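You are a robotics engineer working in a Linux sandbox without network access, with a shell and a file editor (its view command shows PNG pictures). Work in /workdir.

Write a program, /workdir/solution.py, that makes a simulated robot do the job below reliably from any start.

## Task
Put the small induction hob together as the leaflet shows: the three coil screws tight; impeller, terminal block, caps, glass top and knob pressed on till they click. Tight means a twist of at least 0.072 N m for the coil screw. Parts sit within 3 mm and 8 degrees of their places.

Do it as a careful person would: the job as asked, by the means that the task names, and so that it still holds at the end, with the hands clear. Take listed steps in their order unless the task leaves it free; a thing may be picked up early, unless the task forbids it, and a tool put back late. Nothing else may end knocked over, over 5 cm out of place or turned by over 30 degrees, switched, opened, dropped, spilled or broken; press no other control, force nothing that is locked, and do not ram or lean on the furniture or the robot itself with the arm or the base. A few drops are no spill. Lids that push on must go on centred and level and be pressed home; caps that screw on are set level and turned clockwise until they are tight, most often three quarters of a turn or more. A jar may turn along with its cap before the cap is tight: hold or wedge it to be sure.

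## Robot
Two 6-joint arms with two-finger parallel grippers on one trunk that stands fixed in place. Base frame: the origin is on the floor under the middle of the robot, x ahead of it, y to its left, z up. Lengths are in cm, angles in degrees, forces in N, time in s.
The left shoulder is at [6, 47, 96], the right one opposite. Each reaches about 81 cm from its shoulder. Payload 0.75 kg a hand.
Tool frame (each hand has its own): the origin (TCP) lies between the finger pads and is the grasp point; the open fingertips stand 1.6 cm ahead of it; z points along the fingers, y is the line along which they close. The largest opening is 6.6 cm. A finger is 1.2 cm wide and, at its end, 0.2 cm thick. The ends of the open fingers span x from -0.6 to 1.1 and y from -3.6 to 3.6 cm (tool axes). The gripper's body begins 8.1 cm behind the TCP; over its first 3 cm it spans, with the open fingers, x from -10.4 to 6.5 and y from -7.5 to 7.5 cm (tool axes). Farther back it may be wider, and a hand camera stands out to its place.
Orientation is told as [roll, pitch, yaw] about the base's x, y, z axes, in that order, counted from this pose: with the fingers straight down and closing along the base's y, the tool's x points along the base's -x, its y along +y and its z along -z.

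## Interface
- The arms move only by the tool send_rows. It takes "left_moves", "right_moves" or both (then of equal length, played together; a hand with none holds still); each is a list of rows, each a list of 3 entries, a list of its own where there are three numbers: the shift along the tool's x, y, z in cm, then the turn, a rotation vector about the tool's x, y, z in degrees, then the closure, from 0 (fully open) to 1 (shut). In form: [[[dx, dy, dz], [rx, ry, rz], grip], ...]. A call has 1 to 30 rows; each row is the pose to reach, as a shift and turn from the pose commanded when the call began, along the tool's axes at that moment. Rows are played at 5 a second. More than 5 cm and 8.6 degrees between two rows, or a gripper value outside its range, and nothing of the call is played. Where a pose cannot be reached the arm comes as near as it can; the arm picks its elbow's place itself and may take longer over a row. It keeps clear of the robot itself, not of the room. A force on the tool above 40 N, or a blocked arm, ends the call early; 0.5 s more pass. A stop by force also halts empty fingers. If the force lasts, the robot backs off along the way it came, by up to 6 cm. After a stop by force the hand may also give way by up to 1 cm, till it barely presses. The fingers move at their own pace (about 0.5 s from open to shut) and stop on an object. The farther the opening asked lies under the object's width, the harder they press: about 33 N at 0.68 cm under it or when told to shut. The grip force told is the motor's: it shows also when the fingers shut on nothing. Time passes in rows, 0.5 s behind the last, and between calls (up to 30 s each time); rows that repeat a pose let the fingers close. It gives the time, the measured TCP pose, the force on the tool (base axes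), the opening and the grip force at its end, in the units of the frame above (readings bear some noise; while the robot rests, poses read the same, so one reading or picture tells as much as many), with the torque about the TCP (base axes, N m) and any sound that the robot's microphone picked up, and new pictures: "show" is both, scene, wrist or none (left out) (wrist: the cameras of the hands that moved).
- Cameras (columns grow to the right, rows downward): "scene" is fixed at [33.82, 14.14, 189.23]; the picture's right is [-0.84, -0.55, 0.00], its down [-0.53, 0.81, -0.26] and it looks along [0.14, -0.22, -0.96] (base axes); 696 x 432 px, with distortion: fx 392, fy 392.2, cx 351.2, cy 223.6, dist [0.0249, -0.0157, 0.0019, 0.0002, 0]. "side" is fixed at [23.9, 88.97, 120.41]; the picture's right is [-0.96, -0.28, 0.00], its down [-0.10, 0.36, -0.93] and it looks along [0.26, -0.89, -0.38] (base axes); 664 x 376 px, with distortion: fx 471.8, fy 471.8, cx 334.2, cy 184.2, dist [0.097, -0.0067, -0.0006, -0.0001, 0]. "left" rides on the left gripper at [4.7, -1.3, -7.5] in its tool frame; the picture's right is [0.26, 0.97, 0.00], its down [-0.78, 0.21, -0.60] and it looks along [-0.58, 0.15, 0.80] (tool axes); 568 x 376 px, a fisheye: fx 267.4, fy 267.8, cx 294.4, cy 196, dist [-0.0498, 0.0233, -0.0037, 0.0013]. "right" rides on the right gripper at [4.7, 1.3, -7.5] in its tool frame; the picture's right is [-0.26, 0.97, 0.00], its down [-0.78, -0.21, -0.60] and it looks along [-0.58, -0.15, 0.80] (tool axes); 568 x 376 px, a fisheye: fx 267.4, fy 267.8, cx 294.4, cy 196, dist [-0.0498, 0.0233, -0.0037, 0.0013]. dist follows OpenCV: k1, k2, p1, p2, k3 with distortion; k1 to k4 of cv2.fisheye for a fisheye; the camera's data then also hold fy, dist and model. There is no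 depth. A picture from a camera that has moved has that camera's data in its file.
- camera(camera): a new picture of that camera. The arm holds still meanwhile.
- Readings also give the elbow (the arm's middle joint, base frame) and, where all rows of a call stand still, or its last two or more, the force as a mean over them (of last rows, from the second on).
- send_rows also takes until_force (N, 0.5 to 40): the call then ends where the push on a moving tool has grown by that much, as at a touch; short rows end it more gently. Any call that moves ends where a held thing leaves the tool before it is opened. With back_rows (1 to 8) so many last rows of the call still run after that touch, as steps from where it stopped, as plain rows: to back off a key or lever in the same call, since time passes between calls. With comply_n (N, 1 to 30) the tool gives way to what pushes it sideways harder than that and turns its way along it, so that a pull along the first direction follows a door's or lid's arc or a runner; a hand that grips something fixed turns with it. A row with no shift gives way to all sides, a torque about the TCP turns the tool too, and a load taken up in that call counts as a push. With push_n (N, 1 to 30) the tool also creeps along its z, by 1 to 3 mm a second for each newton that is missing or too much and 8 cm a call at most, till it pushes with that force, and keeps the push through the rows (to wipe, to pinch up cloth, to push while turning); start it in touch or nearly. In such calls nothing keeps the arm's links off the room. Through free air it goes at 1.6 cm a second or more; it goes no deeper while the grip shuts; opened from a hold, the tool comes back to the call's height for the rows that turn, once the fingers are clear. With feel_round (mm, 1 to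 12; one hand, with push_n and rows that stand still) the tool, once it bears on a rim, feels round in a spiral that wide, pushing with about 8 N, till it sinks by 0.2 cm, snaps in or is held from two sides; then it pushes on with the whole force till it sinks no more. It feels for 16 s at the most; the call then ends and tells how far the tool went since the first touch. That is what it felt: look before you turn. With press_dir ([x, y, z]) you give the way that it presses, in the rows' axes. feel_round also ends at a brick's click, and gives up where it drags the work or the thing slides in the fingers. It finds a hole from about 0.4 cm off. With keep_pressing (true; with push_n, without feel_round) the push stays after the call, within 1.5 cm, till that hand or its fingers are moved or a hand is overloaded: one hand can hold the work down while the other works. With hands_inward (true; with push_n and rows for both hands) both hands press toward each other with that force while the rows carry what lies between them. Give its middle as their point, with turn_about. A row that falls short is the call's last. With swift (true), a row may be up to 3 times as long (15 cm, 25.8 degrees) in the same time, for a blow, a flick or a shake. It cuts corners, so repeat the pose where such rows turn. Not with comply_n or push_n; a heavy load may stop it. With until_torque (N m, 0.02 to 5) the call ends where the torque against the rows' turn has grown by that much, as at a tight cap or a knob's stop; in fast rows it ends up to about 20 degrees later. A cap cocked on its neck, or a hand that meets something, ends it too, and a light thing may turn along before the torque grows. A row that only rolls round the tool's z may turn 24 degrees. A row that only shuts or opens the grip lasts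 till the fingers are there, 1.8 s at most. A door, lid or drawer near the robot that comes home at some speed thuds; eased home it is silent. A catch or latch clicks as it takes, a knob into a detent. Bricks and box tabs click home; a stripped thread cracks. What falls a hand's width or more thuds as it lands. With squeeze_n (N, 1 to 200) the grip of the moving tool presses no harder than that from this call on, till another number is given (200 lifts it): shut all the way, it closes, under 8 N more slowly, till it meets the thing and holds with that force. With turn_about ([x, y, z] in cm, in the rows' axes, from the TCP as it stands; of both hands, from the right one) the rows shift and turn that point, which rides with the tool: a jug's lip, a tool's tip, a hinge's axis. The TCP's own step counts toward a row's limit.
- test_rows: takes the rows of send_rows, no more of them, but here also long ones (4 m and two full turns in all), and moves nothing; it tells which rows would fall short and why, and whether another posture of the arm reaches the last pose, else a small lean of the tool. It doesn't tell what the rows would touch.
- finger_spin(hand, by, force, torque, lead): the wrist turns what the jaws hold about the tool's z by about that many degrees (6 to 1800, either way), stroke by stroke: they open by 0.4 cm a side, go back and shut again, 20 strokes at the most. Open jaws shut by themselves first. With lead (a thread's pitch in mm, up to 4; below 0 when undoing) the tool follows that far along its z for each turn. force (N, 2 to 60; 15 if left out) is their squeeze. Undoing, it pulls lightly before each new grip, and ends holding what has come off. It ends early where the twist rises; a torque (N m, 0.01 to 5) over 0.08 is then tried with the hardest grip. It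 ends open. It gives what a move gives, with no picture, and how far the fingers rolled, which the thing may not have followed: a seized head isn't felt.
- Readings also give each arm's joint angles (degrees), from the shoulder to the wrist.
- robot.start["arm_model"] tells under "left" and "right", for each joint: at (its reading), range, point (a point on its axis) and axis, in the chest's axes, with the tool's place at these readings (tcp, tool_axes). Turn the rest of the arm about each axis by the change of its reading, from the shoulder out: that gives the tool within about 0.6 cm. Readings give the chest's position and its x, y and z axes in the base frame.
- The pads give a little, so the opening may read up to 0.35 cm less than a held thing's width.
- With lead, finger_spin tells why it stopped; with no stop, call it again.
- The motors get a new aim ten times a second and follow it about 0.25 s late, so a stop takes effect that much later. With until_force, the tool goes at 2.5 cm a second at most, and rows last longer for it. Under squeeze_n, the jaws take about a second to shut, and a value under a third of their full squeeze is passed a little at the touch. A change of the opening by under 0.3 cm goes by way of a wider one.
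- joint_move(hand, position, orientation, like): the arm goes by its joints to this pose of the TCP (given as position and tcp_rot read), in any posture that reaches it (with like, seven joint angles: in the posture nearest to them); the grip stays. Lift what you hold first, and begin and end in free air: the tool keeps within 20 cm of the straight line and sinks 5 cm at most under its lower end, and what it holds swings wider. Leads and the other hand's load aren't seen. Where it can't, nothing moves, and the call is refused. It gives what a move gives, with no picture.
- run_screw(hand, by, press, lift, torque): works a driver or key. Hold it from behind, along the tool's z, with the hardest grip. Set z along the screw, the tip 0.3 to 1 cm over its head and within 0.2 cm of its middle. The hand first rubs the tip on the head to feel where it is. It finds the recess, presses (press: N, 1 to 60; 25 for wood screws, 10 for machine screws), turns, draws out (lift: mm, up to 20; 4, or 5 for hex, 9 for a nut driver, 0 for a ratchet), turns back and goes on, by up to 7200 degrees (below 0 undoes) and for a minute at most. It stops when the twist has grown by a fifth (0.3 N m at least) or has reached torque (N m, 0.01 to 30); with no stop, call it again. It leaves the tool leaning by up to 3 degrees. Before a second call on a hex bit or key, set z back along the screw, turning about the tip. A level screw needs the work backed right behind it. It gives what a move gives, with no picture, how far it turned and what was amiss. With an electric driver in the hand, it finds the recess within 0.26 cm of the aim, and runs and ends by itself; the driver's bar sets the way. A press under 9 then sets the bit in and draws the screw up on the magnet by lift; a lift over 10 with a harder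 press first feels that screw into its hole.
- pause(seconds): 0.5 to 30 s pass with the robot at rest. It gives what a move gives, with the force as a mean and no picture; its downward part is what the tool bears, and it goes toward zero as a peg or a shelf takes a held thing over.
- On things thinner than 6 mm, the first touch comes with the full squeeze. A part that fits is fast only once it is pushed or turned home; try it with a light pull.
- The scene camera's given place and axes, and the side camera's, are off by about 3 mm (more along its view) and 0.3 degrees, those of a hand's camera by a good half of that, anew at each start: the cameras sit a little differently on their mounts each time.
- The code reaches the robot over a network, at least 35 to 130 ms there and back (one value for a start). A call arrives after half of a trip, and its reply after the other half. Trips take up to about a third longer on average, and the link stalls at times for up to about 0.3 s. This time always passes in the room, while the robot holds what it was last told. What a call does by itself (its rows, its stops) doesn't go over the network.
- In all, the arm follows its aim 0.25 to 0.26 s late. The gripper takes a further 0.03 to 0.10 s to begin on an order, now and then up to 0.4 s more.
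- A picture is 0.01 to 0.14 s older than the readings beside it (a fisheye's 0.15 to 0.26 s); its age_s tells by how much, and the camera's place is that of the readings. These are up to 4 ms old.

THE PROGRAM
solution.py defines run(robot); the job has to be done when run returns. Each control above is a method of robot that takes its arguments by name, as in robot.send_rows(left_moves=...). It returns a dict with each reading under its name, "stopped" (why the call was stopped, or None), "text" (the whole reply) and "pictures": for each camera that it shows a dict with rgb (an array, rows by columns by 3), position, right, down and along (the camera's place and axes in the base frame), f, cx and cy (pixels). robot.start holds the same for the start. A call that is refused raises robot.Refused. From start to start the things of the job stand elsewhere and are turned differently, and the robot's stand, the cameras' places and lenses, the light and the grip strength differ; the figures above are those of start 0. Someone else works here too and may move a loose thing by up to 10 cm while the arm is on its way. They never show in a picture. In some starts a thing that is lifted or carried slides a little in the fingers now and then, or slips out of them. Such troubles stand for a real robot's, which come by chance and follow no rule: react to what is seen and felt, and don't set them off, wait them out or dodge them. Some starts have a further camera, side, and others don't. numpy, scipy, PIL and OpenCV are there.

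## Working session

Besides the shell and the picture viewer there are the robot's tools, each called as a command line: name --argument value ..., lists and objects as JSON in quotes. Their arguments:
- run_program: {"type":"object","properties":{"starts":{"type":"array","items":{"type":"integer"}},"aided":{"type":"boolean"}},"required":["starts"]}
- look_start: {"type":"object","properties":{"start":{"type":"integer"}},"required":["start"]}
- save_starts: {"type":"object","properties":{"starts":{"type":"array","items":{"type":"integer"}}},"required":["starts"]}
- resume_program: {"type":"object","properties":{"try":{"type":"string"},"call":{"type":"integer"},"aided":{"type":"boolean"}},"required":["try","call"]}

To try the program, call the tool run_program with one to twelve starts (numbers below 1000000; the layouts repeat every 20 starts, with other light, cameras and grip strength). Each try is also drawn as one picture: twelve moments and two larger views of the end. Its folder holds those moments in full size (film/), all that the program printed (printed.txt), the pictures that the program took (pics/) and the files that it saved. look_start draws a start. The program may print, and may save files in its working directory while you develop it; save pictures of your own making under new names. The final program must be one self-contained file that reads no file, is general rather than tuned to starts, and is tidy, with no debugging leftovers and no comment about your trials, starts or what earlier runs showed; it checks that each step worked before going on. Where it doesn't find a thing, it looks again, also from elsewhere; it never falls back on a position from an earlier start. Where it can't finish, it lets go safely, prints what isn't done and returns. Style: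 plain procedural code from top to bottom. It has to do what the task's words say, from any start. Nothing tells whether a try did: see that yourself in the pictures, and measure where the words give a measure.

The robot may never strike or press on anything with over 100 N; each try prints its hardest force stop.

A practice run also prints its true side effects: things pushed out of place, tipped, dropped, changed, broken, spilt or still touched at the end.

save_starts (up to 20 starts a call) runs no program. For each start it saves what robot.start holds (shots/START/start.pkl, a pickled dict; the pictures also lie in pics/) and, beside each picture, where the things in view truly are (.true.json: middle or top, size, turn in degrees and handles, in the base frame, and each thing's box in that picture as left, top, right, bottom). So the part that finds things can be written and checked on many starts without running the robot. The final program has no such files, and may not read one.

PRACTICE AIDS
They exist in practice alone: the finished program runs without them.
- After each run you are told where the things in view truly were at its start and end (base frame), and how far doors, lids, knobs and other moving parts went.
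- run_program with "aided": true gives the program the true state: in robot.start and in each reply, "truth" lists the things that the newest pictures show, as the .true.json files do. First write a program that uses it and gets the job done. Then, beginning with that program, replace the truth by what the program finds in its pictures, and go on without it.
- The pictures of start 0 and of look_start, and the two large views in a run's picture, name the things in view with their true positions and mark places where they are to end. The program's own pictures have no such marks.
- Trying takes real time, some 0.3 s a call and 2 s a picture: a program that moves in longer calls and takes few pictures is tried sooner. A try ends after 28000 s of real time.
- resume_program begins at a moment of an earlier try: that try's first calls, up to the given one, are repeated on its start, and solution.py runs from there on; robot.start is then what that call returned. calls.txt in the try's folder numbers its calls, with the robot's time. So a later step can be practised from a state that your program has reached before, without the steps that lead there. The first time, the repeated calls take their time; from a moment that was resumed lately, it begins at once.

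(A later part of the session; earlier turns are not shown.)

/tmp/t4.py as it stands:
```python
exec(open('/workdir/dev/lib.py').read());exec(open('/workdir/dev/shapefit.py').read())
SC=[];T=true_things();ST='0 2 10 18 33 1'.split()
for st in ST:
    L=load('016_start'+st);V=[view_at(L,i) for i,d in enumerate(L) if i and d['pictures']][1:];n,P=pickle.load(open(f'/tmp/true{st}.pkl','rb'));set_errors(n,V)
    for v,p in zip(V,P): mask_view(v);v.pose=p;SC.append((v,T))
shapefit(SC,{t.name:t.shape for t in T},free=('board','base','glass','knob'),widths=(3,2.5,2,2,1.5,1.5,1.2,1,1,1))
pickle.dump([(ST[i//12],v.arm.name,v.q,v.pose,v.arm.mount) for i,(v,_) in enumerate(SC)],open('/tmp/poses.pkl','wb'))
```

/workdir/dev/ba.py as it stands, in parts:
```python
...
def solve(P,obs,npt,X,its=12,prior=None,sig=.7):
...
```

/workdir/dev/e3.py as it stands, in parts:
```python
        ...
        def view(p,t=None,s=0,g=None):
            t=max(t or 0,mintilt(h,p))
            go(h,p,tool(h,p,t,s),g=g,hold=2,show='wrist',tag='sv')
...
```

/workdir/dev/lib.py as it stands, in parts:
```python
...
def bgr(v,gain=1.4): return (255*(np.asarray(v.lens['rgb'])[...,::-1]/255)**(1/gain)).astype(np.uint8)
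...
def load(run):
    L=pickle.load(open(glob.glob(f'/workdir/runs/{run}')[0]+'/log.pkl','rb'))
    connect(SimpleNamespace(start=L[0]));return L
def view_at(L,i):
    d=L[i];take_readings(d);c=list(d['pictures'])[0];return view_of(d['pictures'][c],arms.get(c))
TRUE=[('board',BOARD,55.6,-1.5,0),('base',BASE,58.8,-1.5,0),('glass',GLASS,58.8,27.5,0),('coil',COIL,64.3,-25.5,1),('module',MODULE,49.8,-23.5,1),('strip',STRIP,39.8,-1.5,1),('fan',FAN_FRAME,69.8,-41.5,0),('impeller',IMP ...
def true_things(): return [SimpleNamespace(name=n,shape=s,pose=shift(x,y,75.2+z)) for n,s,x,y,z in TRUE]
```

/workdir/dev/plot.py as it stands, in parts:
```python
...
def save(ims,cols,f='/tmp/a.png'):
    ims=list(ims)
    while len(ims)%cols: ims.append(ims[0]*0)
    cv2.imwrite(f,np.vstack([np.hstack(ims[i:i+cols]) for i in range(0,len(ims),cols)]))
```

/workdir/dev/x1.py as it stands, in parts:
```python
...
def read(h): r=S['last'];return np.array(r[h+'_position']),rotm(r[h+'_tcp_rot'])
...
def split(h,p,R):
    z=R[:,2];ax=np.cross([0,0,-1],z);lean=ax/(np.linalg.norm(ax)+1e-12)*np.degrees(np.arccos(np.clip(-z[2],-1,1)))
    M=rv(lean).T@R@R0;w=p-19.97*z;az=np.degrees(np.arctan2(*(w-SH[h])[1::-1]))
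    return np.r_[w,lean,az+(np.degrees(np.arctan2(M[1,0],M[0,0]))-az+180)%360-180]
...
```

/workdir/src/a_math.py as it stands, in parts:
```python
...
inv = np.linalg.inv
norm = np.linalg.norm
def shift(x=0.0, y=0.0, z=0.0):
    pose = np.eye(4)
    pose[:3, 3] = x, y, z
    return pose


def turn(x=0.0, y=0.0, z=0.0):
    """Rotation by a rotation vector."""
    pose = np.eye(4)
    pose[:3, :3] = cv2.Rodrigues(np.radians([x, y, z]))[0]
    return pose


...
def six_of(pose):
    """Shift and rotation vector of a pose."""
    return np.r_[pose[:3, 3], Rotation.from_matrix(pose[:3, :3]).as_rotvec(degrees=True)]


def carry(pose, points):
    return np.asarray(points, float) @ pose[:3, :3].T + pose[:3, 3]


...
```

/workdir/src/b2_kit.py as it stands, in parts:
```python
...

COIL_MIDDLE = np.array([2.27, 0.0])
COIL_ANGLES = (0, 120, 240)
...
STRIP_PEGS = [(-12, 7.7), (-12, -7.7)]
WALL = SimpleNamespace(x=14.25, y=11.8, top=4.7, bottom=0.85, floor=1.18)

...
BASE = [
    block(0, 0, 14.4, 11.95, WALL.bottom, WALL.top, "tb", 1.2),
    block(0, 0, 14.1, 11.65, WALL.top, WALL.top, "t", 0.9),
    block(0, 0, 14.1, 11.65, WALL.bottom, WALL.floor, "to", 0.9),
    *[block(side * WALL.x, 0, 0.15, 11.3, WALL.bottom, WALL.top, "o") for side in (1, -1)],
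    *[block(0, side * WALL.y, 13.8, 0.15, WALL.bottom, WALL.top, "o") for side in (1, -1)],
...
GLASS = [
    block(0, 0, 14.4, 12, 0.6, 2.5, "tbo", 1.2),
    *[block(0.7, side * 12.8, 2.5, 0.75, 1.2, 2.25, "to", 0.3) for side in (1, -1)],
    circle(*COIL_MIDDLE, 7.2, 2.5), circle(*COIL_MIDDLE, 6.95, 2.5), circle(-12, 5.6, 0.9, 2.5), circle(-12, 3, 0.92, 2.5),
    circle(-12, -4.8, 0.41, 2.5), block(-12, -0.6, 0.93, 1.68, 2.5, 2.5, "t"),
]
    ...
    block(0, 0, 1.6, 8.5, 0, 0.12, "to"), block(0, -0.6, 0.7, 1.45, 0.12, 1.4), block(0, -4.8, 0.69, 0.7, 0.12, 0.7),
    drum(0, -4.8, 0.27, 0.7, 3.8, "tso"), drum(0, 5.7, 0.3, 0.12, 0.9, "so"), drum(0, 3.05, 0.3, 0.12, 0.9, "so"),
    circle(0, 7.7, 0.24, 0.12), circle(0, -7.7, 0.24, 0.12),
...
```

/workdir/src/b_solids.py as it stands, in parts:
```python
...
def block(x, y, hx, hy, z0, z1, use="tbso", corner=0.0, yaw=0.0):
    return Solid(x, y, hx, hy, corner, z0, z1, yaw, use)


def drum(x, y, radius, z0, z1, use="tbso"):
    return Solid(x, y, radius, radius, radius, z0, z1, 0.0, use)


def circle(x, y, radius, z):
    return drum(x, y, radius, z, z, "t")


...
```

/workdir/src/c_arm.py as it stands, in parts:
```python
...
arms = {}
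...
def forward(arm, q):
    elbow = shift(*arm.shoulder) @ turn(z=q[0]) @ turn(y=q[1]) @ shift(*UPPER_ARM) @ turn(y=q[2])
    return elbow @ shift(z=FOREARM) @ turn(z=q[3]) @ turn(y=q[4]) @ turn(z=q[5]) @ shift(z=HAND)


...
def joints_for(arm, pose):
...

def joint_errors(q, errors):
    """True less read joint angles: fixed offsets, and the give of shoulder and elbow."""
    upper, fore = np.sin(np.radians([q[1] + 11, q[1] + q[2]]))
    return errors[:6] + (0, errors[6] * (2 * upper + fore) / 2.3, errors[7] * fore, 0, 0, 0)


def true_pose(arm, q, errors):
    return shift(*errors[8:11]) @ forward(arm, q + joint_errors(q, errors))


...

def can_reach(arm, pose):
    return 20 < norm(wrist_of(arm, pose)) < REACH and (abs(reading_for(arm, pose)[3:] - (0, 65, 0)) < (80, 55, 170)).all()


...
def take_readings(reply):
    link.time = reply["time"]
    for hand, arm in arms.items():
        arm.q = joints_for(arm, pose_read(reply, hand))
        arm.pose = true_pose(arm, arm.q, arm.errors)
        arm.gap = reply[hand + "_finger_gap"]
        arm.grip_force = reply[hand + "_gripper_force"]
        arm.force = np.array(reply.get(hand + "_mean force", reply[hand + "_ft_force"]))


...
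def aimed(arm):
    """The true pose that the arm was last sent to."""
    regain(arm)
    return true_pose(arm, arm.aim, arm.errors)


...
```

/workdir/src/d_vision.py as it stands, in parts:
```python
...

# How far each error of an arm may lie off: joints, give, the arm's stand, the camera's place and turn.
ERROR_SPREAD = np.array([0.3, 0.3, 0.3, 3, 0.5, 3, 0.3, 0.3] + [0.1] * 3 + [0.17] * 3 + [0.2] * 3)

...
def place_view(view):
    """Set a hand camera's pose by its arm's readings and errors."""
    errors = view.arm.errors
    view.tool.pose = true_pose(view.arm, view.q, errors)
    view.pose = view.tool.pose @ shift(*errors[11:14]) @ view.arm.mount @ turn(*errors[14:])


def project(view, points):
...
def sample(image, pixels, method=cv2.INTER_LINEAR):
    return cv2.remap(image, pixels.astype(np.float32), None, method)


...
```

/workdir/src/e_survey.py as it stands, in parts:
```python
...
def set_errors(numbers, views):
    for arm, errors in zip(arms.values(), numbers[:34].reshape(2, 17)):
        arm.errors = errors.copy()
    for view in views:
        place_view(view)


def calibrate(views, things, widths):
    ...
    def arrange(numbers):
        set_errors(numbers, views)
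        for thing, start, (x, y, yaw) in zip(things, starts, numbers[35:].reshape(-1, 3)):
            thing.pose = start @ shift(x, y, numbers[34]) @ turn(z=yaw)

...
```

View /workdir/start0/pics/000_scene.png

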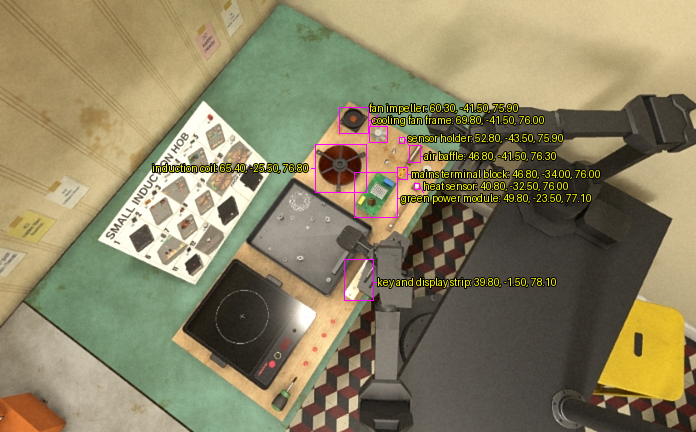

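```bash
cd /workdir && cat dev/mont.py dev/plot.py; ls runs; ls runs/016_start1 runs/016_start1/pics; cat shots/0/pics/000_scene.true.json | head -60; cat runs/016_start1/printed.txt
```

```text
import sys;sys.path.insert(0,'/workdir/dev')
from cam import *
import glob
run=glob.glob(f'/workdir/runs/{sys.argv[1]}*')[0];cols=int(sys.argv[2]);sc=float(sys.argv[3])
L=pickle.load(open(run+'/log.pkl','rb'))
ims=[]
for a in sys.argv[4:]:
    i=int(a)
    for c,p in L[i]['pictures'].items():
        im=p['rgb'][...,::-1]
        im=im[::-1,::-1] if p['model']=='fisheye' else cv2.resize(im,(568,376))
        im=cv2.resize(im,None,fx=sc,fy=sc,interpolation=cv2.INTER_CUBIC)
        cv2.putText(im,a,(5,25),0,.9,(0,255,255),2);ims.append(im)
while len(ims)%cols: ims.append(ims[0]*0)
cv2.imwrite('/tmp/a.png',np.vstack([np.hstack(ims[i:i+cols]) for i in range(0,len(ims),cols)]))
import cv2,numpy as np
COL=[(0,0,220),(0,150,0),(220,0,0),(0,150,220),(180,0,180),(150,150,0)]
def plot(series,w=620,h=380,title='',line=True):
    im=np.full((h,w,3),255,np.uint8);series=[(np.arange(len(s)),np.array(s)) if not isinstance(s,tuple) else s for s in series]
    X=np.concatenate([s[0] for s in series]);Y=np.concatenate([s[1] for s in series])
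    fx=lambda x:int(45+(x-X.min())/(np.ptp(X)+1e-9)*(w-55));fy=lambda y:int(h-20-(y-Y.min())/(np.ptp(Y)+1e-9)*(h-40))
    for y in np.linspace(Y.min(),Y.max(),6): cv2.line(im,(45,fy(y)),(w,fy(y)),(220,)*3);cv2.putText(im,f'{y:.2f}',(0,fy(y)),0,.4,(0,0,0))
    for x in np.linspace(X.min(),X.max(),6): cv2.putText(im,f'{x:.1f}',(fx(x)-25,h-4),0,.4,(0,0,0))
    for (x,y),c in zip(series,COL*9):
        p=[(fx(a),fy(b)) for a,b in zip(x,y)]
        if line: cv2.polylines(im,[np.array(p)],False,c,1,16)
        for q in p: cv2.circle(im,q,2,c,-1)
    cv2.putText(im,title,(60,14),0,.5,(0,0,0));return im
def save(ims,cols,f='/tmp/a.png'):
    ims=list(ims)
    while len(ims)%cols: ims.append(ims[0]*0)
    cv2.imwrite(f,np.vstack([np.hstack(ims[i:i+cols]) for i in range(0,len(ims),cols)]))
002_start5
003_start17
004_start17
005_start17
005_start3
006_start17
007_start17
008_start17
009_start17
010_start17
011_start17
012_start17
013_start17
014_start17
016_start0
016_start1
016_start10
016_start18
016_start2
016_start33
runs/016_start1:
calls.txt
film
film.png
log.pkl
pics
printed.txt
solution.py

runs/016_start1/pics:
000_left.json
000_left.png
000_right.json
000_right.png
000_scene.json
000_scene.png
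000_side.json
000_side.png
006_scene.json
006_scene.png
008_left.json
008_left.png
011_left.json
011_left.png
013_left.json
013_left.png
016_left.json
016_left.png
018_left.json
018_left.png
021_left.json
021_left.png
025_right.json
025_right.png
027_right.json
027_right.png
030_right.json
030_right.png
032_right.json
032_right.png
035_right.json
035_right.png
037_right.json
037_right.png
{"time_s": 0.0, "things": [{"name": "cooling fan frame", "centre": [69.8, -41.5, 76.0], "size": [7.0, 7.0, 1.7], "yaw": -90.0, "tilt": 0, "foot_top_z": [75.2, 76.9], "box": [339, 107, 368, 133]}, {"name": "green power module", "centre": [49.8, -23.5, 77.1], "size": [13.0, 7.2, 1.9], "yaw": -90.0, "tilt": 0, "foot_top_z": [76.2, 78.1], "box": [354, 172, 397, 217]}, {"name": "key and display strip", "centre": [39.8, -1.5, 78.1], "size": [17.0, 3.2, 3.8], "yaw": -90.0, "tilt": 0, "foot_top_z": [76.2, 80.0], "box": [344, 259, 373, 300]}, {"name": "touch key spring", "centre": [52.8, -34.5, 76.0], "size": [1.2, 1.2, 1.7], "yaw": -90.0, "tilt": 0, "foot_top_z": [75.2, 76.9]}, {"name": "touch key spring", "centre": [52.8, -39.0, 76.0], "size": [1.2, 1.2, 1.7], "yaw": -90.0, "tilt": 0, "foot_top_z": [75.2, 76.9]}, {"name": "air baffle", "centre": [46.8, -41.5, 76.3], "size": [6.0, 0.3, 2.3], "yaw": -90.0, "tilt": 0, "foot_top_z": [75.2, 77.5], "box": [409, 145, 420, 162]}, {"name": "induction coil", "centre": [65.4, -25.5, 76.8], "size": [16.1, 15.7, 1.2], "yaw": -90.0, "tilt": 0, "foot_top_z": [76.2, 77.4], "box": [315, 144, 366, 192]}, {"name": "sensor holder", "centre": [52.8, -43.5, 75.9], "size": [1.6, 1.6, 1.5], "yaw": -90.0, "tilt": 0, "foot_top_z": [75.2, 76.7], "box": [399, 137, 404, 143]}, {"name": "heat sensor", "centre": [40.8, -32.5, 76.0], "size": [1.6, 1.6, 1.4], "yaw": -90.0, "tilt":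 0, "foot_top_z": [75.3, 76.7], "box": [414, 183, 419, 189]}, {"name": "fan impeller", "centre": [60.3, -41.5, 75.9], "size": [5.5, 5.7, 1.4], "yaw": -90.0, "tilt": 0, "foot_top_z": [75.2, 76.6], "box": [369, 126, 387, 142]}, {"name": "red retaining cap", "centre": [39.8, 15.0, 75.8], "size": [1.2, 1.2, 1.2], "yaw": -90.0, "tilt": 0, "foot_top_z": [75.2, 76.4]}, {"name": "red retaining cap", "centre": [39.8, 19.4, 75.8], "size": [1.2, 1.2, 1.2], "yaw": -90.0, "tilt": 0, "foot_top_z": [75.2, 76.4]}, {"name": "red retaining cap", "centre": [39.8, 23.8, 75.8], "size": [1.2, 1.2, 1.2], "yaw": -90.0, "tilt": 0, "foot_top_z": [75.2, 76.4]}, {"name": "red retaining cap", "centre": [39.8, 28.2, 75.8], "size": [1.2, 1.2, 1.2], "yaw": -90.0, "tilt": 0, "foot_top_z": [75.2, 76.4]}, {"name": "mains terminal block", "centre": [46.8, -34.0, 76.0], "size": [3.6, 1.6, 1.7], "yaw": -90.0, "tilt": 0, "foot_top_z": [75.2, 76.9], "box": [397, 167, 407, 179]}, {"name": "coil screw", "centre": [40.8, -17.5, 75.8], "size": [0.9, 0.9, 1.3], "yaw": -90.0, "tilt": 0, "foot_top_z": [75.2, 76.5]}]}[55.44 -1.65 75.38 -0.    0.    0.03] 52.5
```

```bash
cd /workdir && cat > /tmp/v.py <<'E'
exec(open('/workdir/dev/lib.py').read())
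L=load('016_start1');V=[view_at(L,i) for i,d in enumerate(L) if i and d['pictures']][1:]
save([bgr(V[i])[::-1,::-1] for i in (0,3,5,6,7,8,9,10,11)],3)
E
python /tmp/v.py
```

```text
(no output)
```

View /tmp/a.png

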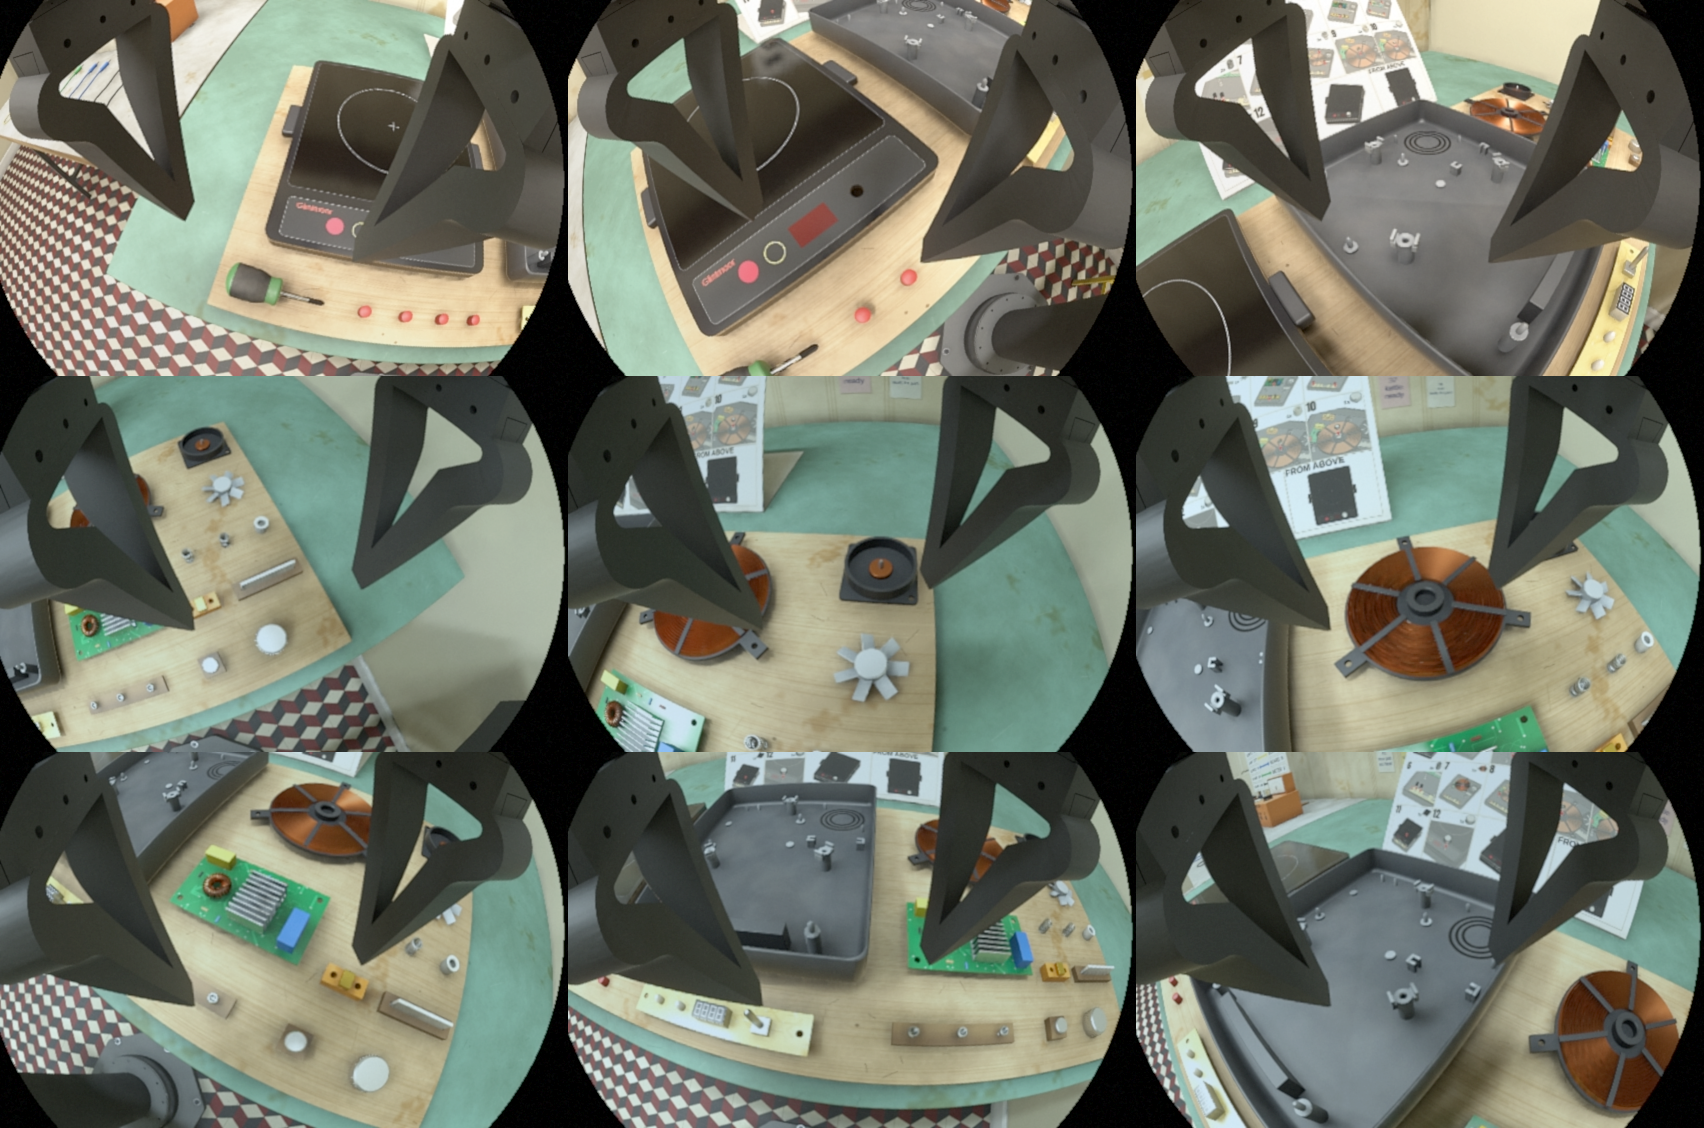

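```bash
cd /workdir && cp /tmp/t.py dev/t_cal.py; cp /tmp/t3.py dev/t_true.py; cp /tmp/t4.py dev/t_shape.py; mkdir -p dev/data; cp /tmp/true*.pkl /tmp/poses.pkl dev/data/; cat > /tmp/t5.py <<'E'
exec(open('/workdir/dev/lib.py').read())
P=pickle.load(open('/workdir/dev/data/poses.pkl','rb'))
L=load('016_start1')
def fit(sp,verbose=False):
    R=[];E=[]
    for k in range(0,len(P),6):
        G=P[k:k+6];arm=arms[G[0][1]]
        def res(n):
            e=n*sp;r=[]
            for st,h,q,pose,mount in G:
                c=true_pose(arm,q,e)@shift(*e[11:14])@mount@turn(*e[14:])
                # compare at a point 20 cm ahead
                d=six_of(inv(pose@shift(z=20))@c@shift(z=20));r.append(np.r_[pose[:3,:3]@d[:3],pose[:3,:3]@d[3:]])
            return np.array(r)
        n=least_squares(lambda n:np.r_[(res(n)/([.03]*3+[.1]*3)).ravel(),n],np.zeros(17)).x
        R.append(res(n));E.append(n*sp)
        if verbose: print(G[0][0],G[0][1][0],n*sp,np.sqrt((res(n)**2).mean(0)))
    print('rms',np.sqrt((np.array(R)**2).mean((0,1))).round(3)*10);return np.array(E),np.array(R)
E,R=fit(np.array([1,1,1,3,2,3,.5,.5]+[.5]*3+[.17]*3+[.25]*3),True)
print(E.mean(0));print(E.std(0))
print(R[0::2].mean(0),R[1::2].mean(0),sep='\n')
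fit(np.array([1,1,1,3,2,3,.5,.5]+[.01]*3+[.17]*3+[.25]*3))
fit(np.array([1,1,1,3,2,3,.01,.01]+[.5]*3+[.17]*3+[.25]*3))
fit(np.array([1,1,1,3,2,3,.01,.01]+[.01]*3+[.17]*3+[.25]*3))
E
python /tmp/t5.py
```

```text
0 l [ 0.22  0.21  0.45 -0.49  0.54  0.57 -0.11 -0.24  0.31 -0.02  0.08 -0.27  0.17 -0.1  -0.13 -0.06 -0.06] [0.02 0.01 0.04 0.13 0.1  0.11]
0 r [ 0.97  0.94 -0.52 -2.75  1.23  0.07 -0.31 -0.15  0.19  0.1   0.3   0.14  0.06 -0.32 -0.13 -0.02 -0.02] [0.01 0.02 0.03 0.16 0.09 0.06]
2 l [ 0.45  0.76 -0.21 -1.74  1.54  1.91 -0.36  0.17  0.53  0.25  0.26 -0.02  0.1   0.02  0.01 -0.11 -0.09] [0.01 0.02 0.04 0.13 0.21 0.08]
2 r [-0.21  0.4  -0.38  0.75 -0.16  5.71 -0.19 -0.02 -0.2  -0.11  0.03  0.02 -0.14 -0.07 -0.18  0.03  0.1 ] [0.01 0.02 0.03 0.16 0.05 0.07]
10 l [-0.35  0.43  0.    1.34  1.79 -1.86 -0.13 -0.26  0.5  -0.15  0.1   0.11  0.15 -0.28 -0.17  0.07 -0.  ] [0.03 0.03 0.04 0.11 0.09 0.12]
10 r [-0.72  0.49 -0.22  2.11 -0.79  1.08 -0.34  0.04 -0.3  -0.13 -0.04 -0.16 -0.01  0.2  -0.2   0.01  0.01] [0.02 0.02 0.05 0.14 0.06 0.08]
18 l [ 0.36  0.05 -0.22 -1.31  3.06 -1.64  0.01 -0.3   0.75  0.13 -0.29  0.05  0.15 -0.11 -0.45 -0.06 -0.1 ] [0.03 0.03 0.05 0.23 0.1  0.07]
18 r [ 0.19  0.18  0.26 -0.68 -0.6  -2.86 -0.13 -0.2  -0.12  0.04 -0.02  0.02  0.09  0.17 -0.19 -0.01 -0.05] [0.01 0.01 0.02 0.17 0.09 0.06]
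33 l [-0.39  0.35 -0.7   2.09 -0.26  1.17 -0.05 -0.24 -0.61 -0.39 -0.19  0.18 -0.06  0.03 -0.19  0.04  0.04] [0.03 0.02 0.02 0.11 0.09 0.07]
33 r [-0.02 -0.06  0.08  0.18  1.57 -2.59 -0.05 -0.31  0.46 -0.07 -0.21 -0.19  0.11 -0.02 -0.09  0.19  0.08] [0.01 0.01 0.03 0.16 0.09 0.05]
1 l [-1.23  0.74 -0.34  4.53 -1.61 -0.27 -0.27  0.01 -0.73 -0.47  0.13 -0.18 -0.03 -0.08 -0.33  0.06  0.06] [0.04 0.03 0.03 0.17 0.15 0.09]
1 r [-0.71 -0.18 -0.    2.07  2.17  2.15  0.1  -0.34  0.6  -0.14 -0.33  0.21  0.12  0.23 -0.58  0.05  0.04] [0.02 0.01 0.05 0.41 0.14 0.07]
rms [0.22 0.21 0.38 1.9  1.14 0.79]
[-0.12  0.36 -0.15  0.51  0.71  0.29 -0.15 -0.15  0.11 -0.08 -0.02 -0.01  0.06 -0.03 -0.22  0.02  0.  ]
[0.58 0.33 0.31 1.96 1.34 2.31 0.14 0.16 0.47 0.2  0.2  0.15 0.09 0.17 0.16 0.07 0.06]
[[-0.02 -0.03  0.01  0.11 -0.01 -0.01]
 [ 0.04  0.01 -0.03 -0.01  0.02 -0.05]
 [ 0.02  0.01 -0.02  0.01 -0.15 -0.07]
 [-0.   -0.02 -0.02  0.01 -0.03 -0.04]
 [ 0.    0.02  0.05 -0.15  0.17 -0.01]
 [-0.03  0.01  0.01  0.12  0.01  0.15]]
[[ 0.01  0.02  0.01 -0.23  0.09  0.01]
 [-0.03  0.    0.03 -0.16 -0.01 -0.08]
 [ 0.01 -0.02 -0.02  0.08 -0.01  0.05]
 [ 0.01 -0.01 -0.04  0.09 -0.08 -0.03]
 [-0.   -0.01  0.02  0.2   0.12  0.07]
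 [ 0.    0.02 -0.01  0.01  0.07  0.04]]
rms [0.57 0.98 0.41 1.94 1.18 0.84]
rms [0.24 0.23 0.4  1.93 1.19 0.79]
rms [0.59 0.99 0.41 1.99 1.19 0.84]
```

```bash
cd /workdir && cat > /tmp/t5.py <<'E'
exec(open('/workdir/dev/lib.py').read())
from scipy.optimize import minimize
P=pickle.load(open('/workdir/dev/data/poses.pkl','rb'))
L=load('016_start1')
names=['q%d'%i for i in range(6)]+['rot-only q%d'%i for i in range(6)]+['stand']*3+['cam']*3+['camrot']*3+['baserot']*3+['toolrot']*3+['radial','tang','len1','len2','len3']+['standrot']*2
def model(arm,q,mount,e):
    a=forward(arm,q+e[:6]);b=forward(arm,q+e[:6]+e[6:12]);b[:3,3]=0
    up=(turn(z=q[0])@turn(y=q[1]))[:3,2];fo=(turn(z=q[0])@turn(y=q[1]+q[2]))[:3,2]
    p=a[:3,3]+e[12:15]+carry(turn(z=q[0]),(e[27],e[28],0))+e[29]*up+e[30]*fo+e[31]*a[:3,2]
    return shift(*arm.shoulder)@turn(*e[32:34])@shift(*-arm.shoulder)@shift(*p)@turn(*e[21:24])@b@turn(*e[24:27])@shift(*e[15:18])@mount@turn(*e[18:21])
N=len(names);D=[]
for k in range(0,len(P),6):
    G=P[k:k+6];arm=arms[G[0][1]]
    def res(e):
        r=[]
        for st,h,q,pose,mount in G:
            d=six_of(inv(pose@shift(z=20))@model(arm,q,mount,e)@shift(z=20));r.append(np.r_[pose[:3,:3]@d[:3],pose[:3,:3]@d[3:]])
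        return np.ravel(r)
    s=least_squares(lambda e:np.r_[res(e)*20,e],np.zeros(N));J=s.jac[:36]/20;D.append((J,J@s.x-res(s.x)))
U=list(dict.fromkeys(names));ix=[U.index(n) for n in names]
def nll(h):
    t=0
    for J,y in D:
        C=(J*h[ix]**2)@J.T+np.diag(np.tile(h[[-3,-3,-2,-1,-1,-1]]**2+1e-6,6));t+=.5*(y@np.linalg.solve(C,y)+np.linalg.slogdet(C)[1])
    return t
r=minimize(nll,np.r_[np.full(len(U),.5),.05,.05,.2]);print(r.fun);print(dict(zip(U+['xy','z','ang'],abs(r.x).round(3).tolist())))
h=abs(r.x)
for J,y in D:
    C=(J*h[ix]**2)@J.T+np.diag(np.tile(h[[-3,-3,-2,-1,-1,-1]]**2,6));print((h[ix]**2*(J.T@np.linalg.solve(C,y)))[h[ix]>.03])
E
python /tmp/t5.py; python - <<'E'
exec(open('/workdir/dev/lib.py').read())
for st in '0 1 2 10 18 33'.split():
    L=load('016_start'+st);take_readings(L[20]);print(L[0]['chest position'],[ (a.shoulder,a.q-np.delete(L[20][h+'_joint angles'],2)) for h,a in arms.items()])
E
```

```text
-592.1262254739511
{'q0': 0.602, 'q1': 0.621, 'q2': 0.0, 'q3': 2.062, 'q4': 1.374, 'q5': 1.734, 'rot-only q0': 0.0, 'rot-only q1': 0.0, 'rot-only q2': 0.0, 'rot-only q3': 0.29, 'rot-only q4': 0.0, 'rot-only q5': 1.574, 'stand': 0.304, 'cam': 0.133, 'camrot': 0.113, 'baserot': 0.035, 'toolrot': 0.146, 'radial': 0.225, 'tang': 0.034, 'len1': 0.0, 'len2': 0.0, 'len3': 0.181, 'standrot': 0.478, 'xy': 0.032, 'z': 0.024, 'ang': 0.111}
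[ 0.2   0.13 -0.41  0.76  0.32 -0.2   0.26  0.24 -0.03 -0.05 -0.29  0.15 -0.01 -0.03 -0.02 -0.02 -0.01  0.01 -0.01  0.05 -0.01  0.   -0.03  0.01 -0.02  0.06 -0.2 ]
[ 0.96 -0.24 -2.7   1.09  0.05 -0.11  0.04  0.32  0.08  0.1   0.11  0.09 -0.15 -0.05 -0.02 -0.02 -0.    0.01 -0.    0.08 -0.08  0.    0.09  0.01 -0.28 -0.04  0.4 ]
[ 0.42  0.6  -1.52  1.75  1.02 -0.24  0.84  0.38  0.34  0.03 -0.01  0.04  0.01  0.01  0.01  0.01 -0.01  0.01  0.   -0.02  0.03  0.01  0.23  0.01  0.03 -0.39 -0.42]
[-0.2   0.41  0.73 -0.29  3.14  0.01  2.59 -0.3  -0.2  -0.08  0.01 -0.12 -0.05 -0.06 -0.01  0.02 -0.   -0.01 -0.    0.   -0.1   0.02  0.26  0.01 -0.09  0.27 -0.42]
[-0.37  0.31  1.47  1.75 -1.02 -0.31 -0.84  0.38 -0.14 -0.07  0.07  0.15 -0.12 -0.04  0.03  0.01 -0.    0.    0.   -0.04 -0.06 -0.01  0.16  0.01 -0.22  0.04 -0.35]
[-0.7   0.32  2.02 -0.73  0.61 -0.    0.51 -0.4  -0.24 -0.18 -0.16  0.02  0.08 -0.06 -0.03 -0.03 -0.   -0.   -0.01  0.1  -0.07  0.    0.22  0.01  0.14  0.39 -0.37]
[ 0.32  0.83 -1.16  2.52 -0.9  -0.31 -0.74  0.51  0.2  -0.21 -0.02  0.15 -0.08 -0.12 -0.01 -0.02 -0.   -0.    0.    0.01 -0.2  -0.01  0.27  0.01 -0.14 -0.25 -0.87]
[ 0.19  0.45 -0.63 -0.45 -1.59  0.01 -1.31 -0.27 -0.03 -0.13  0.01  0.09  0.07 -0.03 -0.01 -0.02 -0.    0.   -0.    0.06 -0.06 -0.01  0.15 -0.    0.14  0.2  -0.54]
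[-0.43  0.11  2.2  -0.77  0.63 -0.2   0.52 -0.63 -0.37 -0.21  0.15 -0.07 -0.06 -0.08  0.01  0.01 -0.   -0.   -0.   -0.07 -0.13  0.    0.27  0.01 -0.11  0.   -0.2 ]
[-0.03  0.41  0.27  1.33 -1.45 -0.02 -1.19  0.32 -0.13 -0.19 -0.22  0.11 -0.01 -0.01  0.08  0.04 -0.01  0.   -0.   -0.12 -0.01 -0.01  0.15  0.   -0.02  0.17 -0.59]
[-1.3  -0.36  4.8  -1.51 -0.15 -0.39 -0.12 -0.62 -0.53 -0.13 -0.19 -0.06 -0.06 -0.14  0.04  0.04 -0.01  0.   -0.   -0.16 -0.17 -0.    0.04  0.02 -0.11  0.22  0.36]
[-0.7   1.43  2.09  1.59  1.15  0.09  0.95  0.23 -0.28 -0.14  0.12  0.09  0.06 -0.12  0.03  0.02 -0.   -0.01 -0.01  0.01 -0.24  0.01  0.33  0.    0.11  0.44 -1.42]
[0.0, -0.0, 96.0] [(array([ 6., 47., 96.]), array([ 0.24, -0.1 ,  0.13,  0.2 , -0.13,  0.61])), (array([  6., -47.,  96.]), array([ 0.04,  0.03, -0.07, -0.  , -0.01, -0.03]))]
[0.01, -0.01, 95.98] [(array([ 6., 47., 96.]), array([ 0.65, -0.06,  0.1 , -0.2 , -0.03,  0.97])), (array([  6., -47.,  96.]), array([-0.04, -0.04,  0.02, -0.02, -0.04,  0.08]))]
[0.0, -0.0, 96.0] [(array([ 6., 47., 96.]), array([-0.38, -0.08, -0.01,  0.61, -0.01,  0.15])), (array([  6., -47.,  96.]), array([-0.06,  0.03,  0.02, -0.07, -0.02,  0.02]))]
[0.01, 0.01, 96.01] [(array([ 6., 47., 96.]), array([-0.15, -0.04,  0.01,  0.2 , -0.07,  0.62])), (array([  6., -47.,  96.]), array([ 0.06, -0.06,  0.08, -0.01, -0.06,  0.12]))]
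[-0.01, -0.01, 96.0] [(array([ 6., 47., 96.]), array([ 0.27,  0.02, -0.  ,  0.  , -0.02,  1.17])), (array([  6., -47.,  96.]), array([ 0.06,  0.02,  0.04,  0.02, -0.04,  0.06]))]
[0.01, -0.0, 95.99] [(array([ 6., 47., 96.]), array([ 0.28, -0.03,  0.06, -0.2 , -0.03,  1.  ])), (array([  6., -47.,  96.]), array([-0.02,  0.05, -0.03, -0.01, -0.03,  0.05]))]
```

```bash
cd /workdir && python - <<'E'
exec(open('/workdir/dev/lib.py').read())
L=load('016_start1')
for i,d in enumerate(L):
    take_readings(d)
    if d['pictures'] or i in(19,20,22): print(i,bool(d['pictures']),*[a.q-np.delete(d[h+'_joint angles'],2) for h,a in arms.items()],arms['left'].q if i in (20,21) else '')
E
```

```text
0 True [-116.43    0.08   -0.16   -0.13    0.17 -115.83] [ 0.01 -0.06  0.13 -0.06 -0.12  0.12] 
5 True [ 0.31 -0.04  0.04 -0.61 -0.09  1.09] [-0.01  0.    0.03 -0.   -0.03  0.12] 
7 True [-31.34  -0.     0.07  -6.97  -0.04 -36.19] [-0.01 -0.08  0.07 -0.   -0.09  0.12] 
9 True [-17.96   0.06  -0.03  -7.43  -0.07  45.22] [ 0.02 -0.01  0.02 -0.   -0.11  0.14] 
11 True [-58.68  -0.    -0.02  11.07  -0.08 -46.98] [ 0.04 -0.05  0.07  0.1  -0.12  0.04] 
13 True [-61.22   0.03  -0.     6.06  -0.06  35.26] [ 0.04  0.02  0.    0.   -0.12  0.04] 
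15 True [-97.23  -0.08   0.1    3.51  -0.11 -42.59] [-0.02 -0.01  0.01  0.   -0.1  -0.02] 
17 True [-72.94  -0.    -0.06 -11.19   0.02  45.73] [-0.02 -0.03  0.03  0.   -0.1  -0.02] 
19 False [ 0.65 -0.03  0.05 -0.2  -0.02  0.97] [-0.05 -0.06  0.06 -0.02 -0.07  0.07] 
20 True [ 0.65 -0.06  0.1  -0.2  -0.03  0.97] [-0.04 -0.04  0.02 -0.02 -0.04  0.08] [  0.35 -14.96 118.4   -0.1   76.47   0.47]
22 True [ 0.65 -0.05  0.01 -0.2  -0.05  0.97] [-0.01  0.05 -0.01 -0.   -0.01  0.04] 
24 True [ 0.75 -0.02 -0.01 -0.2  -0.07  0.97] [-0.02 -0.   -0.08  0.04 -0.02 -0.07] 
26 True [ 0.75 -0.08  0.05 -0.2  -0.07  0.97] [ 0.   -0.02 -0.01  0.05 -0.1   0.03] 
28 True [ 0.77  0.05  0.02 -0.2   0.03  0.99] [ 0.01 -0.02  0.02 -0.01 -0.01  0.08] 
30 True [ 0.77  0.01 -0.05 -0.2   0.04  0.99] [ 0.01  0.03  0.05 -0.   -0.02  0.09] 
```

```bash
cd /workdir && python - <<'E'
import re
def sub(f,a,b,n=1):
    s=open(f).read();assert a in s,(f,a);open(f,'w').write(s.replace(a,b))
f='src/c_arm.py'
s=open(f).read()
i=s.index('def joint_errors');j=s.index('def can_reach')
s=s[:i]+'''def true_pose(arm, q):
    """Where the tool truly is at these joint readings."""
    return shift(*arm.errors[6:9]) @ forward(arm, q + arm.errors[:6])


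def reading_for(arm, pose):
    """The joint readings at which the tool truly has this pose."""
    return joints_for(arm, shift(*-arm.errors[6:9]) @ pose) - arm.errors[:6]


'''+s[j:]
s=s.replace('true_pose(arm, arm.q, arm.errors)','true_pose(arm, arm.q)').replace('true_pose(arm, arm.aim, arm.errors)','true_pose(arm, arm.aim)').replace('np.zeros(17)','np.zeros(15)')
open(f,'w').write(s)
f='src/d_vision.py'
sub(f,'''joints, give, the arm's stand, the camera's place and turn.
ERROR_SPREAD = np.array([0.3, 0.3, 0.3, 3, 0.5, 3, 0.3, 0.3] + [0.1] * 3 + [0.17] * 3 + [0.2] * 3)''','''its joints, its stand, the camera's place and turn.
ERROR_SPREAD = np.array([0.7, 0.6, 0.5, 2.3, 1.7, 2.6, 0.5, 0.3, 0.25] + [0.17] * 3 + [0.2] * 3)''')
sub(f,'true_pose(view.arm, view.q, errors)','true_pose(view.arm, view.q)')
sub(f,'shift(*errors[11:14]) @ view.arm.mount @ turn(*errors[14:])','shift(*errors[9:12]) @ view.arm.mount @ turn(*errors[12:])')
f='src/e_survey.py'
sub(f,'numbers[:34].reshape(2, 17)','numbers[:30].reshape(2, 15)');sub(f,'numbers[35:]','numbers[31:]');sub(f,'numbers[34]','numbers[30]');sub(f,'- 34)','- 30)')
f='src/b2_kit.py'
sub(f,'[2.27, 0.0]','[2.3, 0.0]')
sub(f,'WALL = SimpleNamespace(x=14.25, y=11.8, top=4.7, bottom=0.85, floor=1.18)','WALL = SimpleNamespace(x=14.2, y=11.8, top=4.75, bottom=0.9, floor=1.18)')
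sub(f,'block(0, 0, 14.4, 11.95, WALL.bottom, WALL.top, "tb", 1.2)','block(0, 0, 14.35, 11.95, WALL.bottom, WALL.top, "t", 1.2)')
sub(f,'''    block(0, 0, 14.4, 12, 0.6, 2.5, "tbo", 1.2),
    *[block(0.7, side * 12.8, 2.5, 0.75, 1.2, 2.25, "to", 0.3) for side in (1, -1)],
    circle(*COIL_MIDDLE, 7.2, 2.5), circle(*COIL_MIDDLE, 6.95, 2.5), circle(-12, 5.6, 0.9, 2.5), circle(-12, 3, 0.92, 2.5),
    circle(-12, -4.8, 0.41, 2.5), block(-12, -0.6, 0.93, 1.68, 2.5, 2.5, "t"),''','''    block(-0.1, 0, 14.4, 12, 0.65, 2.55, "tbo", 1.2),
    *[block(0.75, side * 12.8, 2.47, 0.75, 1.2, 2.3, "to", 0.3) for side in (1, -1)],
    circle(*COIL_MIDDLE, 7.25, 2.55), circle(*COIL_MIDDLE, 7.0, 2.55), circle(-12, 5.55, 0.88, 2.55), circle(-12, 2.95, 0.92, 2.55),
    circle(-12, -4.8, 0.48, 2.55), block(-12, -0.6, 0.95, 1.68, 2.55, 2.55, "t"),''')
sub(f,'drum(0, 5.7, 0.3, 0.12, 0.9, "so"), drum(0, 3.05, 0.3, 0.12, 0.9, "so")','drum(0, 5.6, 0.32, 0.12, 0.9, "so"), drum(0, 3.0, 0.32, 0.12, 0.9, "so")')
f='dev/lib.py'
sub(f,"55.6,-1.5,0),('base',BASE,58.8,-1.5,0),('glass',GLASS,58.8,","55.77,-1.5,0),('base',BASE,59,-1.5,0),('glass',GLASS,59.2,")
E
cat >> dev/lib.py <<'E'
def sub(f,a,b):
    f='/workdir/src/'+f if '/' not in f else f
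    s=open(f).read();assert a in s,(f,a);open(f,'w').write(s.replace(a,b))
E
python dev/t_cal.py 0 1 2 10 18 33
```

```text
0 [55.75 -1.75 73.49] 0.39 0.33 [ 68.15 -26.55] 177 0.37 [58.55 27.05] 180 0.31 [ 66.25 -26.35] 0
    0.47 [55.   -2.68 74.73 -0.57] [ 58.36  26.17  74.73 179.48] [ 68.21 -26.65  74.73 177.51] [ 66.25 -26.35  75.73  -0.  ] 6.8
    [-0.43  0.04 -1.96 -0.87  2.52  1.15 -0.12 -0.13  0.65 -0.26  0.18 -0.04  0.41 -0.23 -0.18]
    [ 0.11 -1.1  -0.77 -3.67  1.39  0.41  0.07  0.15 -0.65  0.19 -0.09 -0.42  0.2   0.82  0.09]
1 [55.4  -1.75 75.09] 0.62 0.53 [58.2  27.85] 0 0.38 [58.2  -0.55] 0 0.56 [ 64.1  -24.85] 0
    0.79 [55.74 -1.23 75.12 -0.01] [58.94 -1.1  75.12  0.1 ] [59.07 27.82 75.12  0.11] [ 64.27 -25.12  76.12   0.02] 7.2
    [-1.21  0.25 -0.66  4.57 -1.01 -0.25 -0.72 -0.22 -0.25 -0.09 -0.04  0.02 -0.41 -0.02 -0.08]
    [-0.66  0.43 -0.34  1.97  1.79  2.06  0.58  0.24  0.25  0.19  0.09  0.26 -0.32 -0.01  0.18]
2 [56.1  -1.05 75.  ] 0.55 0.56 [59.3  26.95] 0 0.42 [57.7  27.35] 180 0.57 [ 63.6  -24.75] 0
    0.71 [55.55 -1.45 75.25  0.13] [ 57.39  28.09  75.25 179.88] [58.82 27.59 75.25  0.16] [ 64.09 -25.44  76.25   0.17] 7.5
    [ 0.62 -0.01 -0.26 -1.66  2.27  1.91  0.3   0.13 -0.08  0.13  0.07  0.15 -0.21 -0.24 -0.14]
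    [-0.06  0.12 -0.37  0.65 -0.13  5.74 -0.29 -0.16  0.08  0.04 -0.16 -0.1   0.02  0.09  0.12]
10 [55.75 -2.1  75.34] 0.71 0.65 [58.55 27.9 ] 0 0.46 [58.95 -0.9 ] 0 0.59 [ 64.45 -24.9 ] 0
    0.8 [55.72 -1.03 75.1   0.5 ] [58.89 -0.93 75.1   0.53] [58.77 28.01 75.1   0.58] [ 64.44 -24.87  76.1    0.55] 7.8
    [ 0.15  0.22 -0.27  1.38  1.92 -1.95  0.06 -0.1  -0.09  0.14  0.1  -0.28 -0.14  0.05 -0.04]
    [-0.23  0.21 -0.29  1.9  -0.8   0.89 -0.06  0.08  0.09 -0.16 -0.05  0.31 -0.02 -0.08  0.24]
18 [55.75 -1.4  75.23] 0.67 0.64 [58.95 27.  ] 0 0.47 [58.55 -1.8 ] 0 0.6 [ 64.15 -25.4 ] 0
    0.8 [55.44 -1.48 75.12  0.16] [58.63 -1.44 75.12  0.15] [58.69 27.51 75.12  0.21] [ 64.   -25.43  76.12   0.09] 7.9
    [ 0.54  0.19 -0.44 -1.31  3.03 -1.51  0.38 -0.01 -0.16  0.07  0.05 -0.05 -0.45  0.04 -0.22]
    [ 0.37  0.13  0.11 -0.75 -0.75 -2.93 -0.34 -0.01  0.16  0.03  0.07  0.24 -0.03 -0.03  0.06]
33 [56.1  -1.75 74.9 ] 0.63 0.62 [59.3  27.85] 0 0.46 [58.9  -1.35] 0 0.59 [ 64.5  -25.75] 0
    0.81 [55.84 -1.52 75.31 -0.26] [59.01 -1.47 75.31 -0.22] [59.27 27.46 75.31 -0.15] [ 64.23 -25.49  76.31  -0.32] 7.4
    [-0.62  0.28 -1.15  2.08  0.01  1.29 -0.31 -0.17 -0.21  0.19 -0.17  0.04 -0.18  0.19 -0.05]
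    [-0.2   0.11 -0.16  0.07  1.34 -2.69  0.32  0.19  0.21 -0.2   0.04 -0.04  0.09  0.19  0.3 ]
```

```bash
cd /workdir && cat > /tmp/v.py <<'E'
exec(open('/workdir/dev/lib.py').read())
ims=[]
for st in '1 10 18 33'.split():
    L=load('016_start'+st);V=[view_at(L,i) for i,d in enumerate(L) if i and d['pictures']][1:]
    E,P=pickle.load(open(f'/tmp/cal{st}.pkl','rb'));set_errors(np.r_[E['left'],E['right']],V)
    T=true_things();D=P[1]@inv(T[1].pose)
    for t in [T[i] for i in (7,8,9,10,11,12,13,15,18)]:
        c=carry(D@t.pose,(0,0,.8))
        best=min(V,key=lambda v:norm(v.pose[:3,3]-c)+100*(1-sample(v.free,project(v,c+np.array([[[0,0,0],[1,1,0],[1,-1,0],[-1,1,0],[-1,-1,0]]]))).mean()))
        u=project(best,c);ims.append(cv2.resize(cv2.getRectSubPix(bgr(best),(60,60),tuple(u)),None,fx=3,fy=3,interpolation=cv2.INTER_CUBIC)[::-1,::-1])
save(ims,9)
E
python /tmp/v.py
```

```text
(no output)
```

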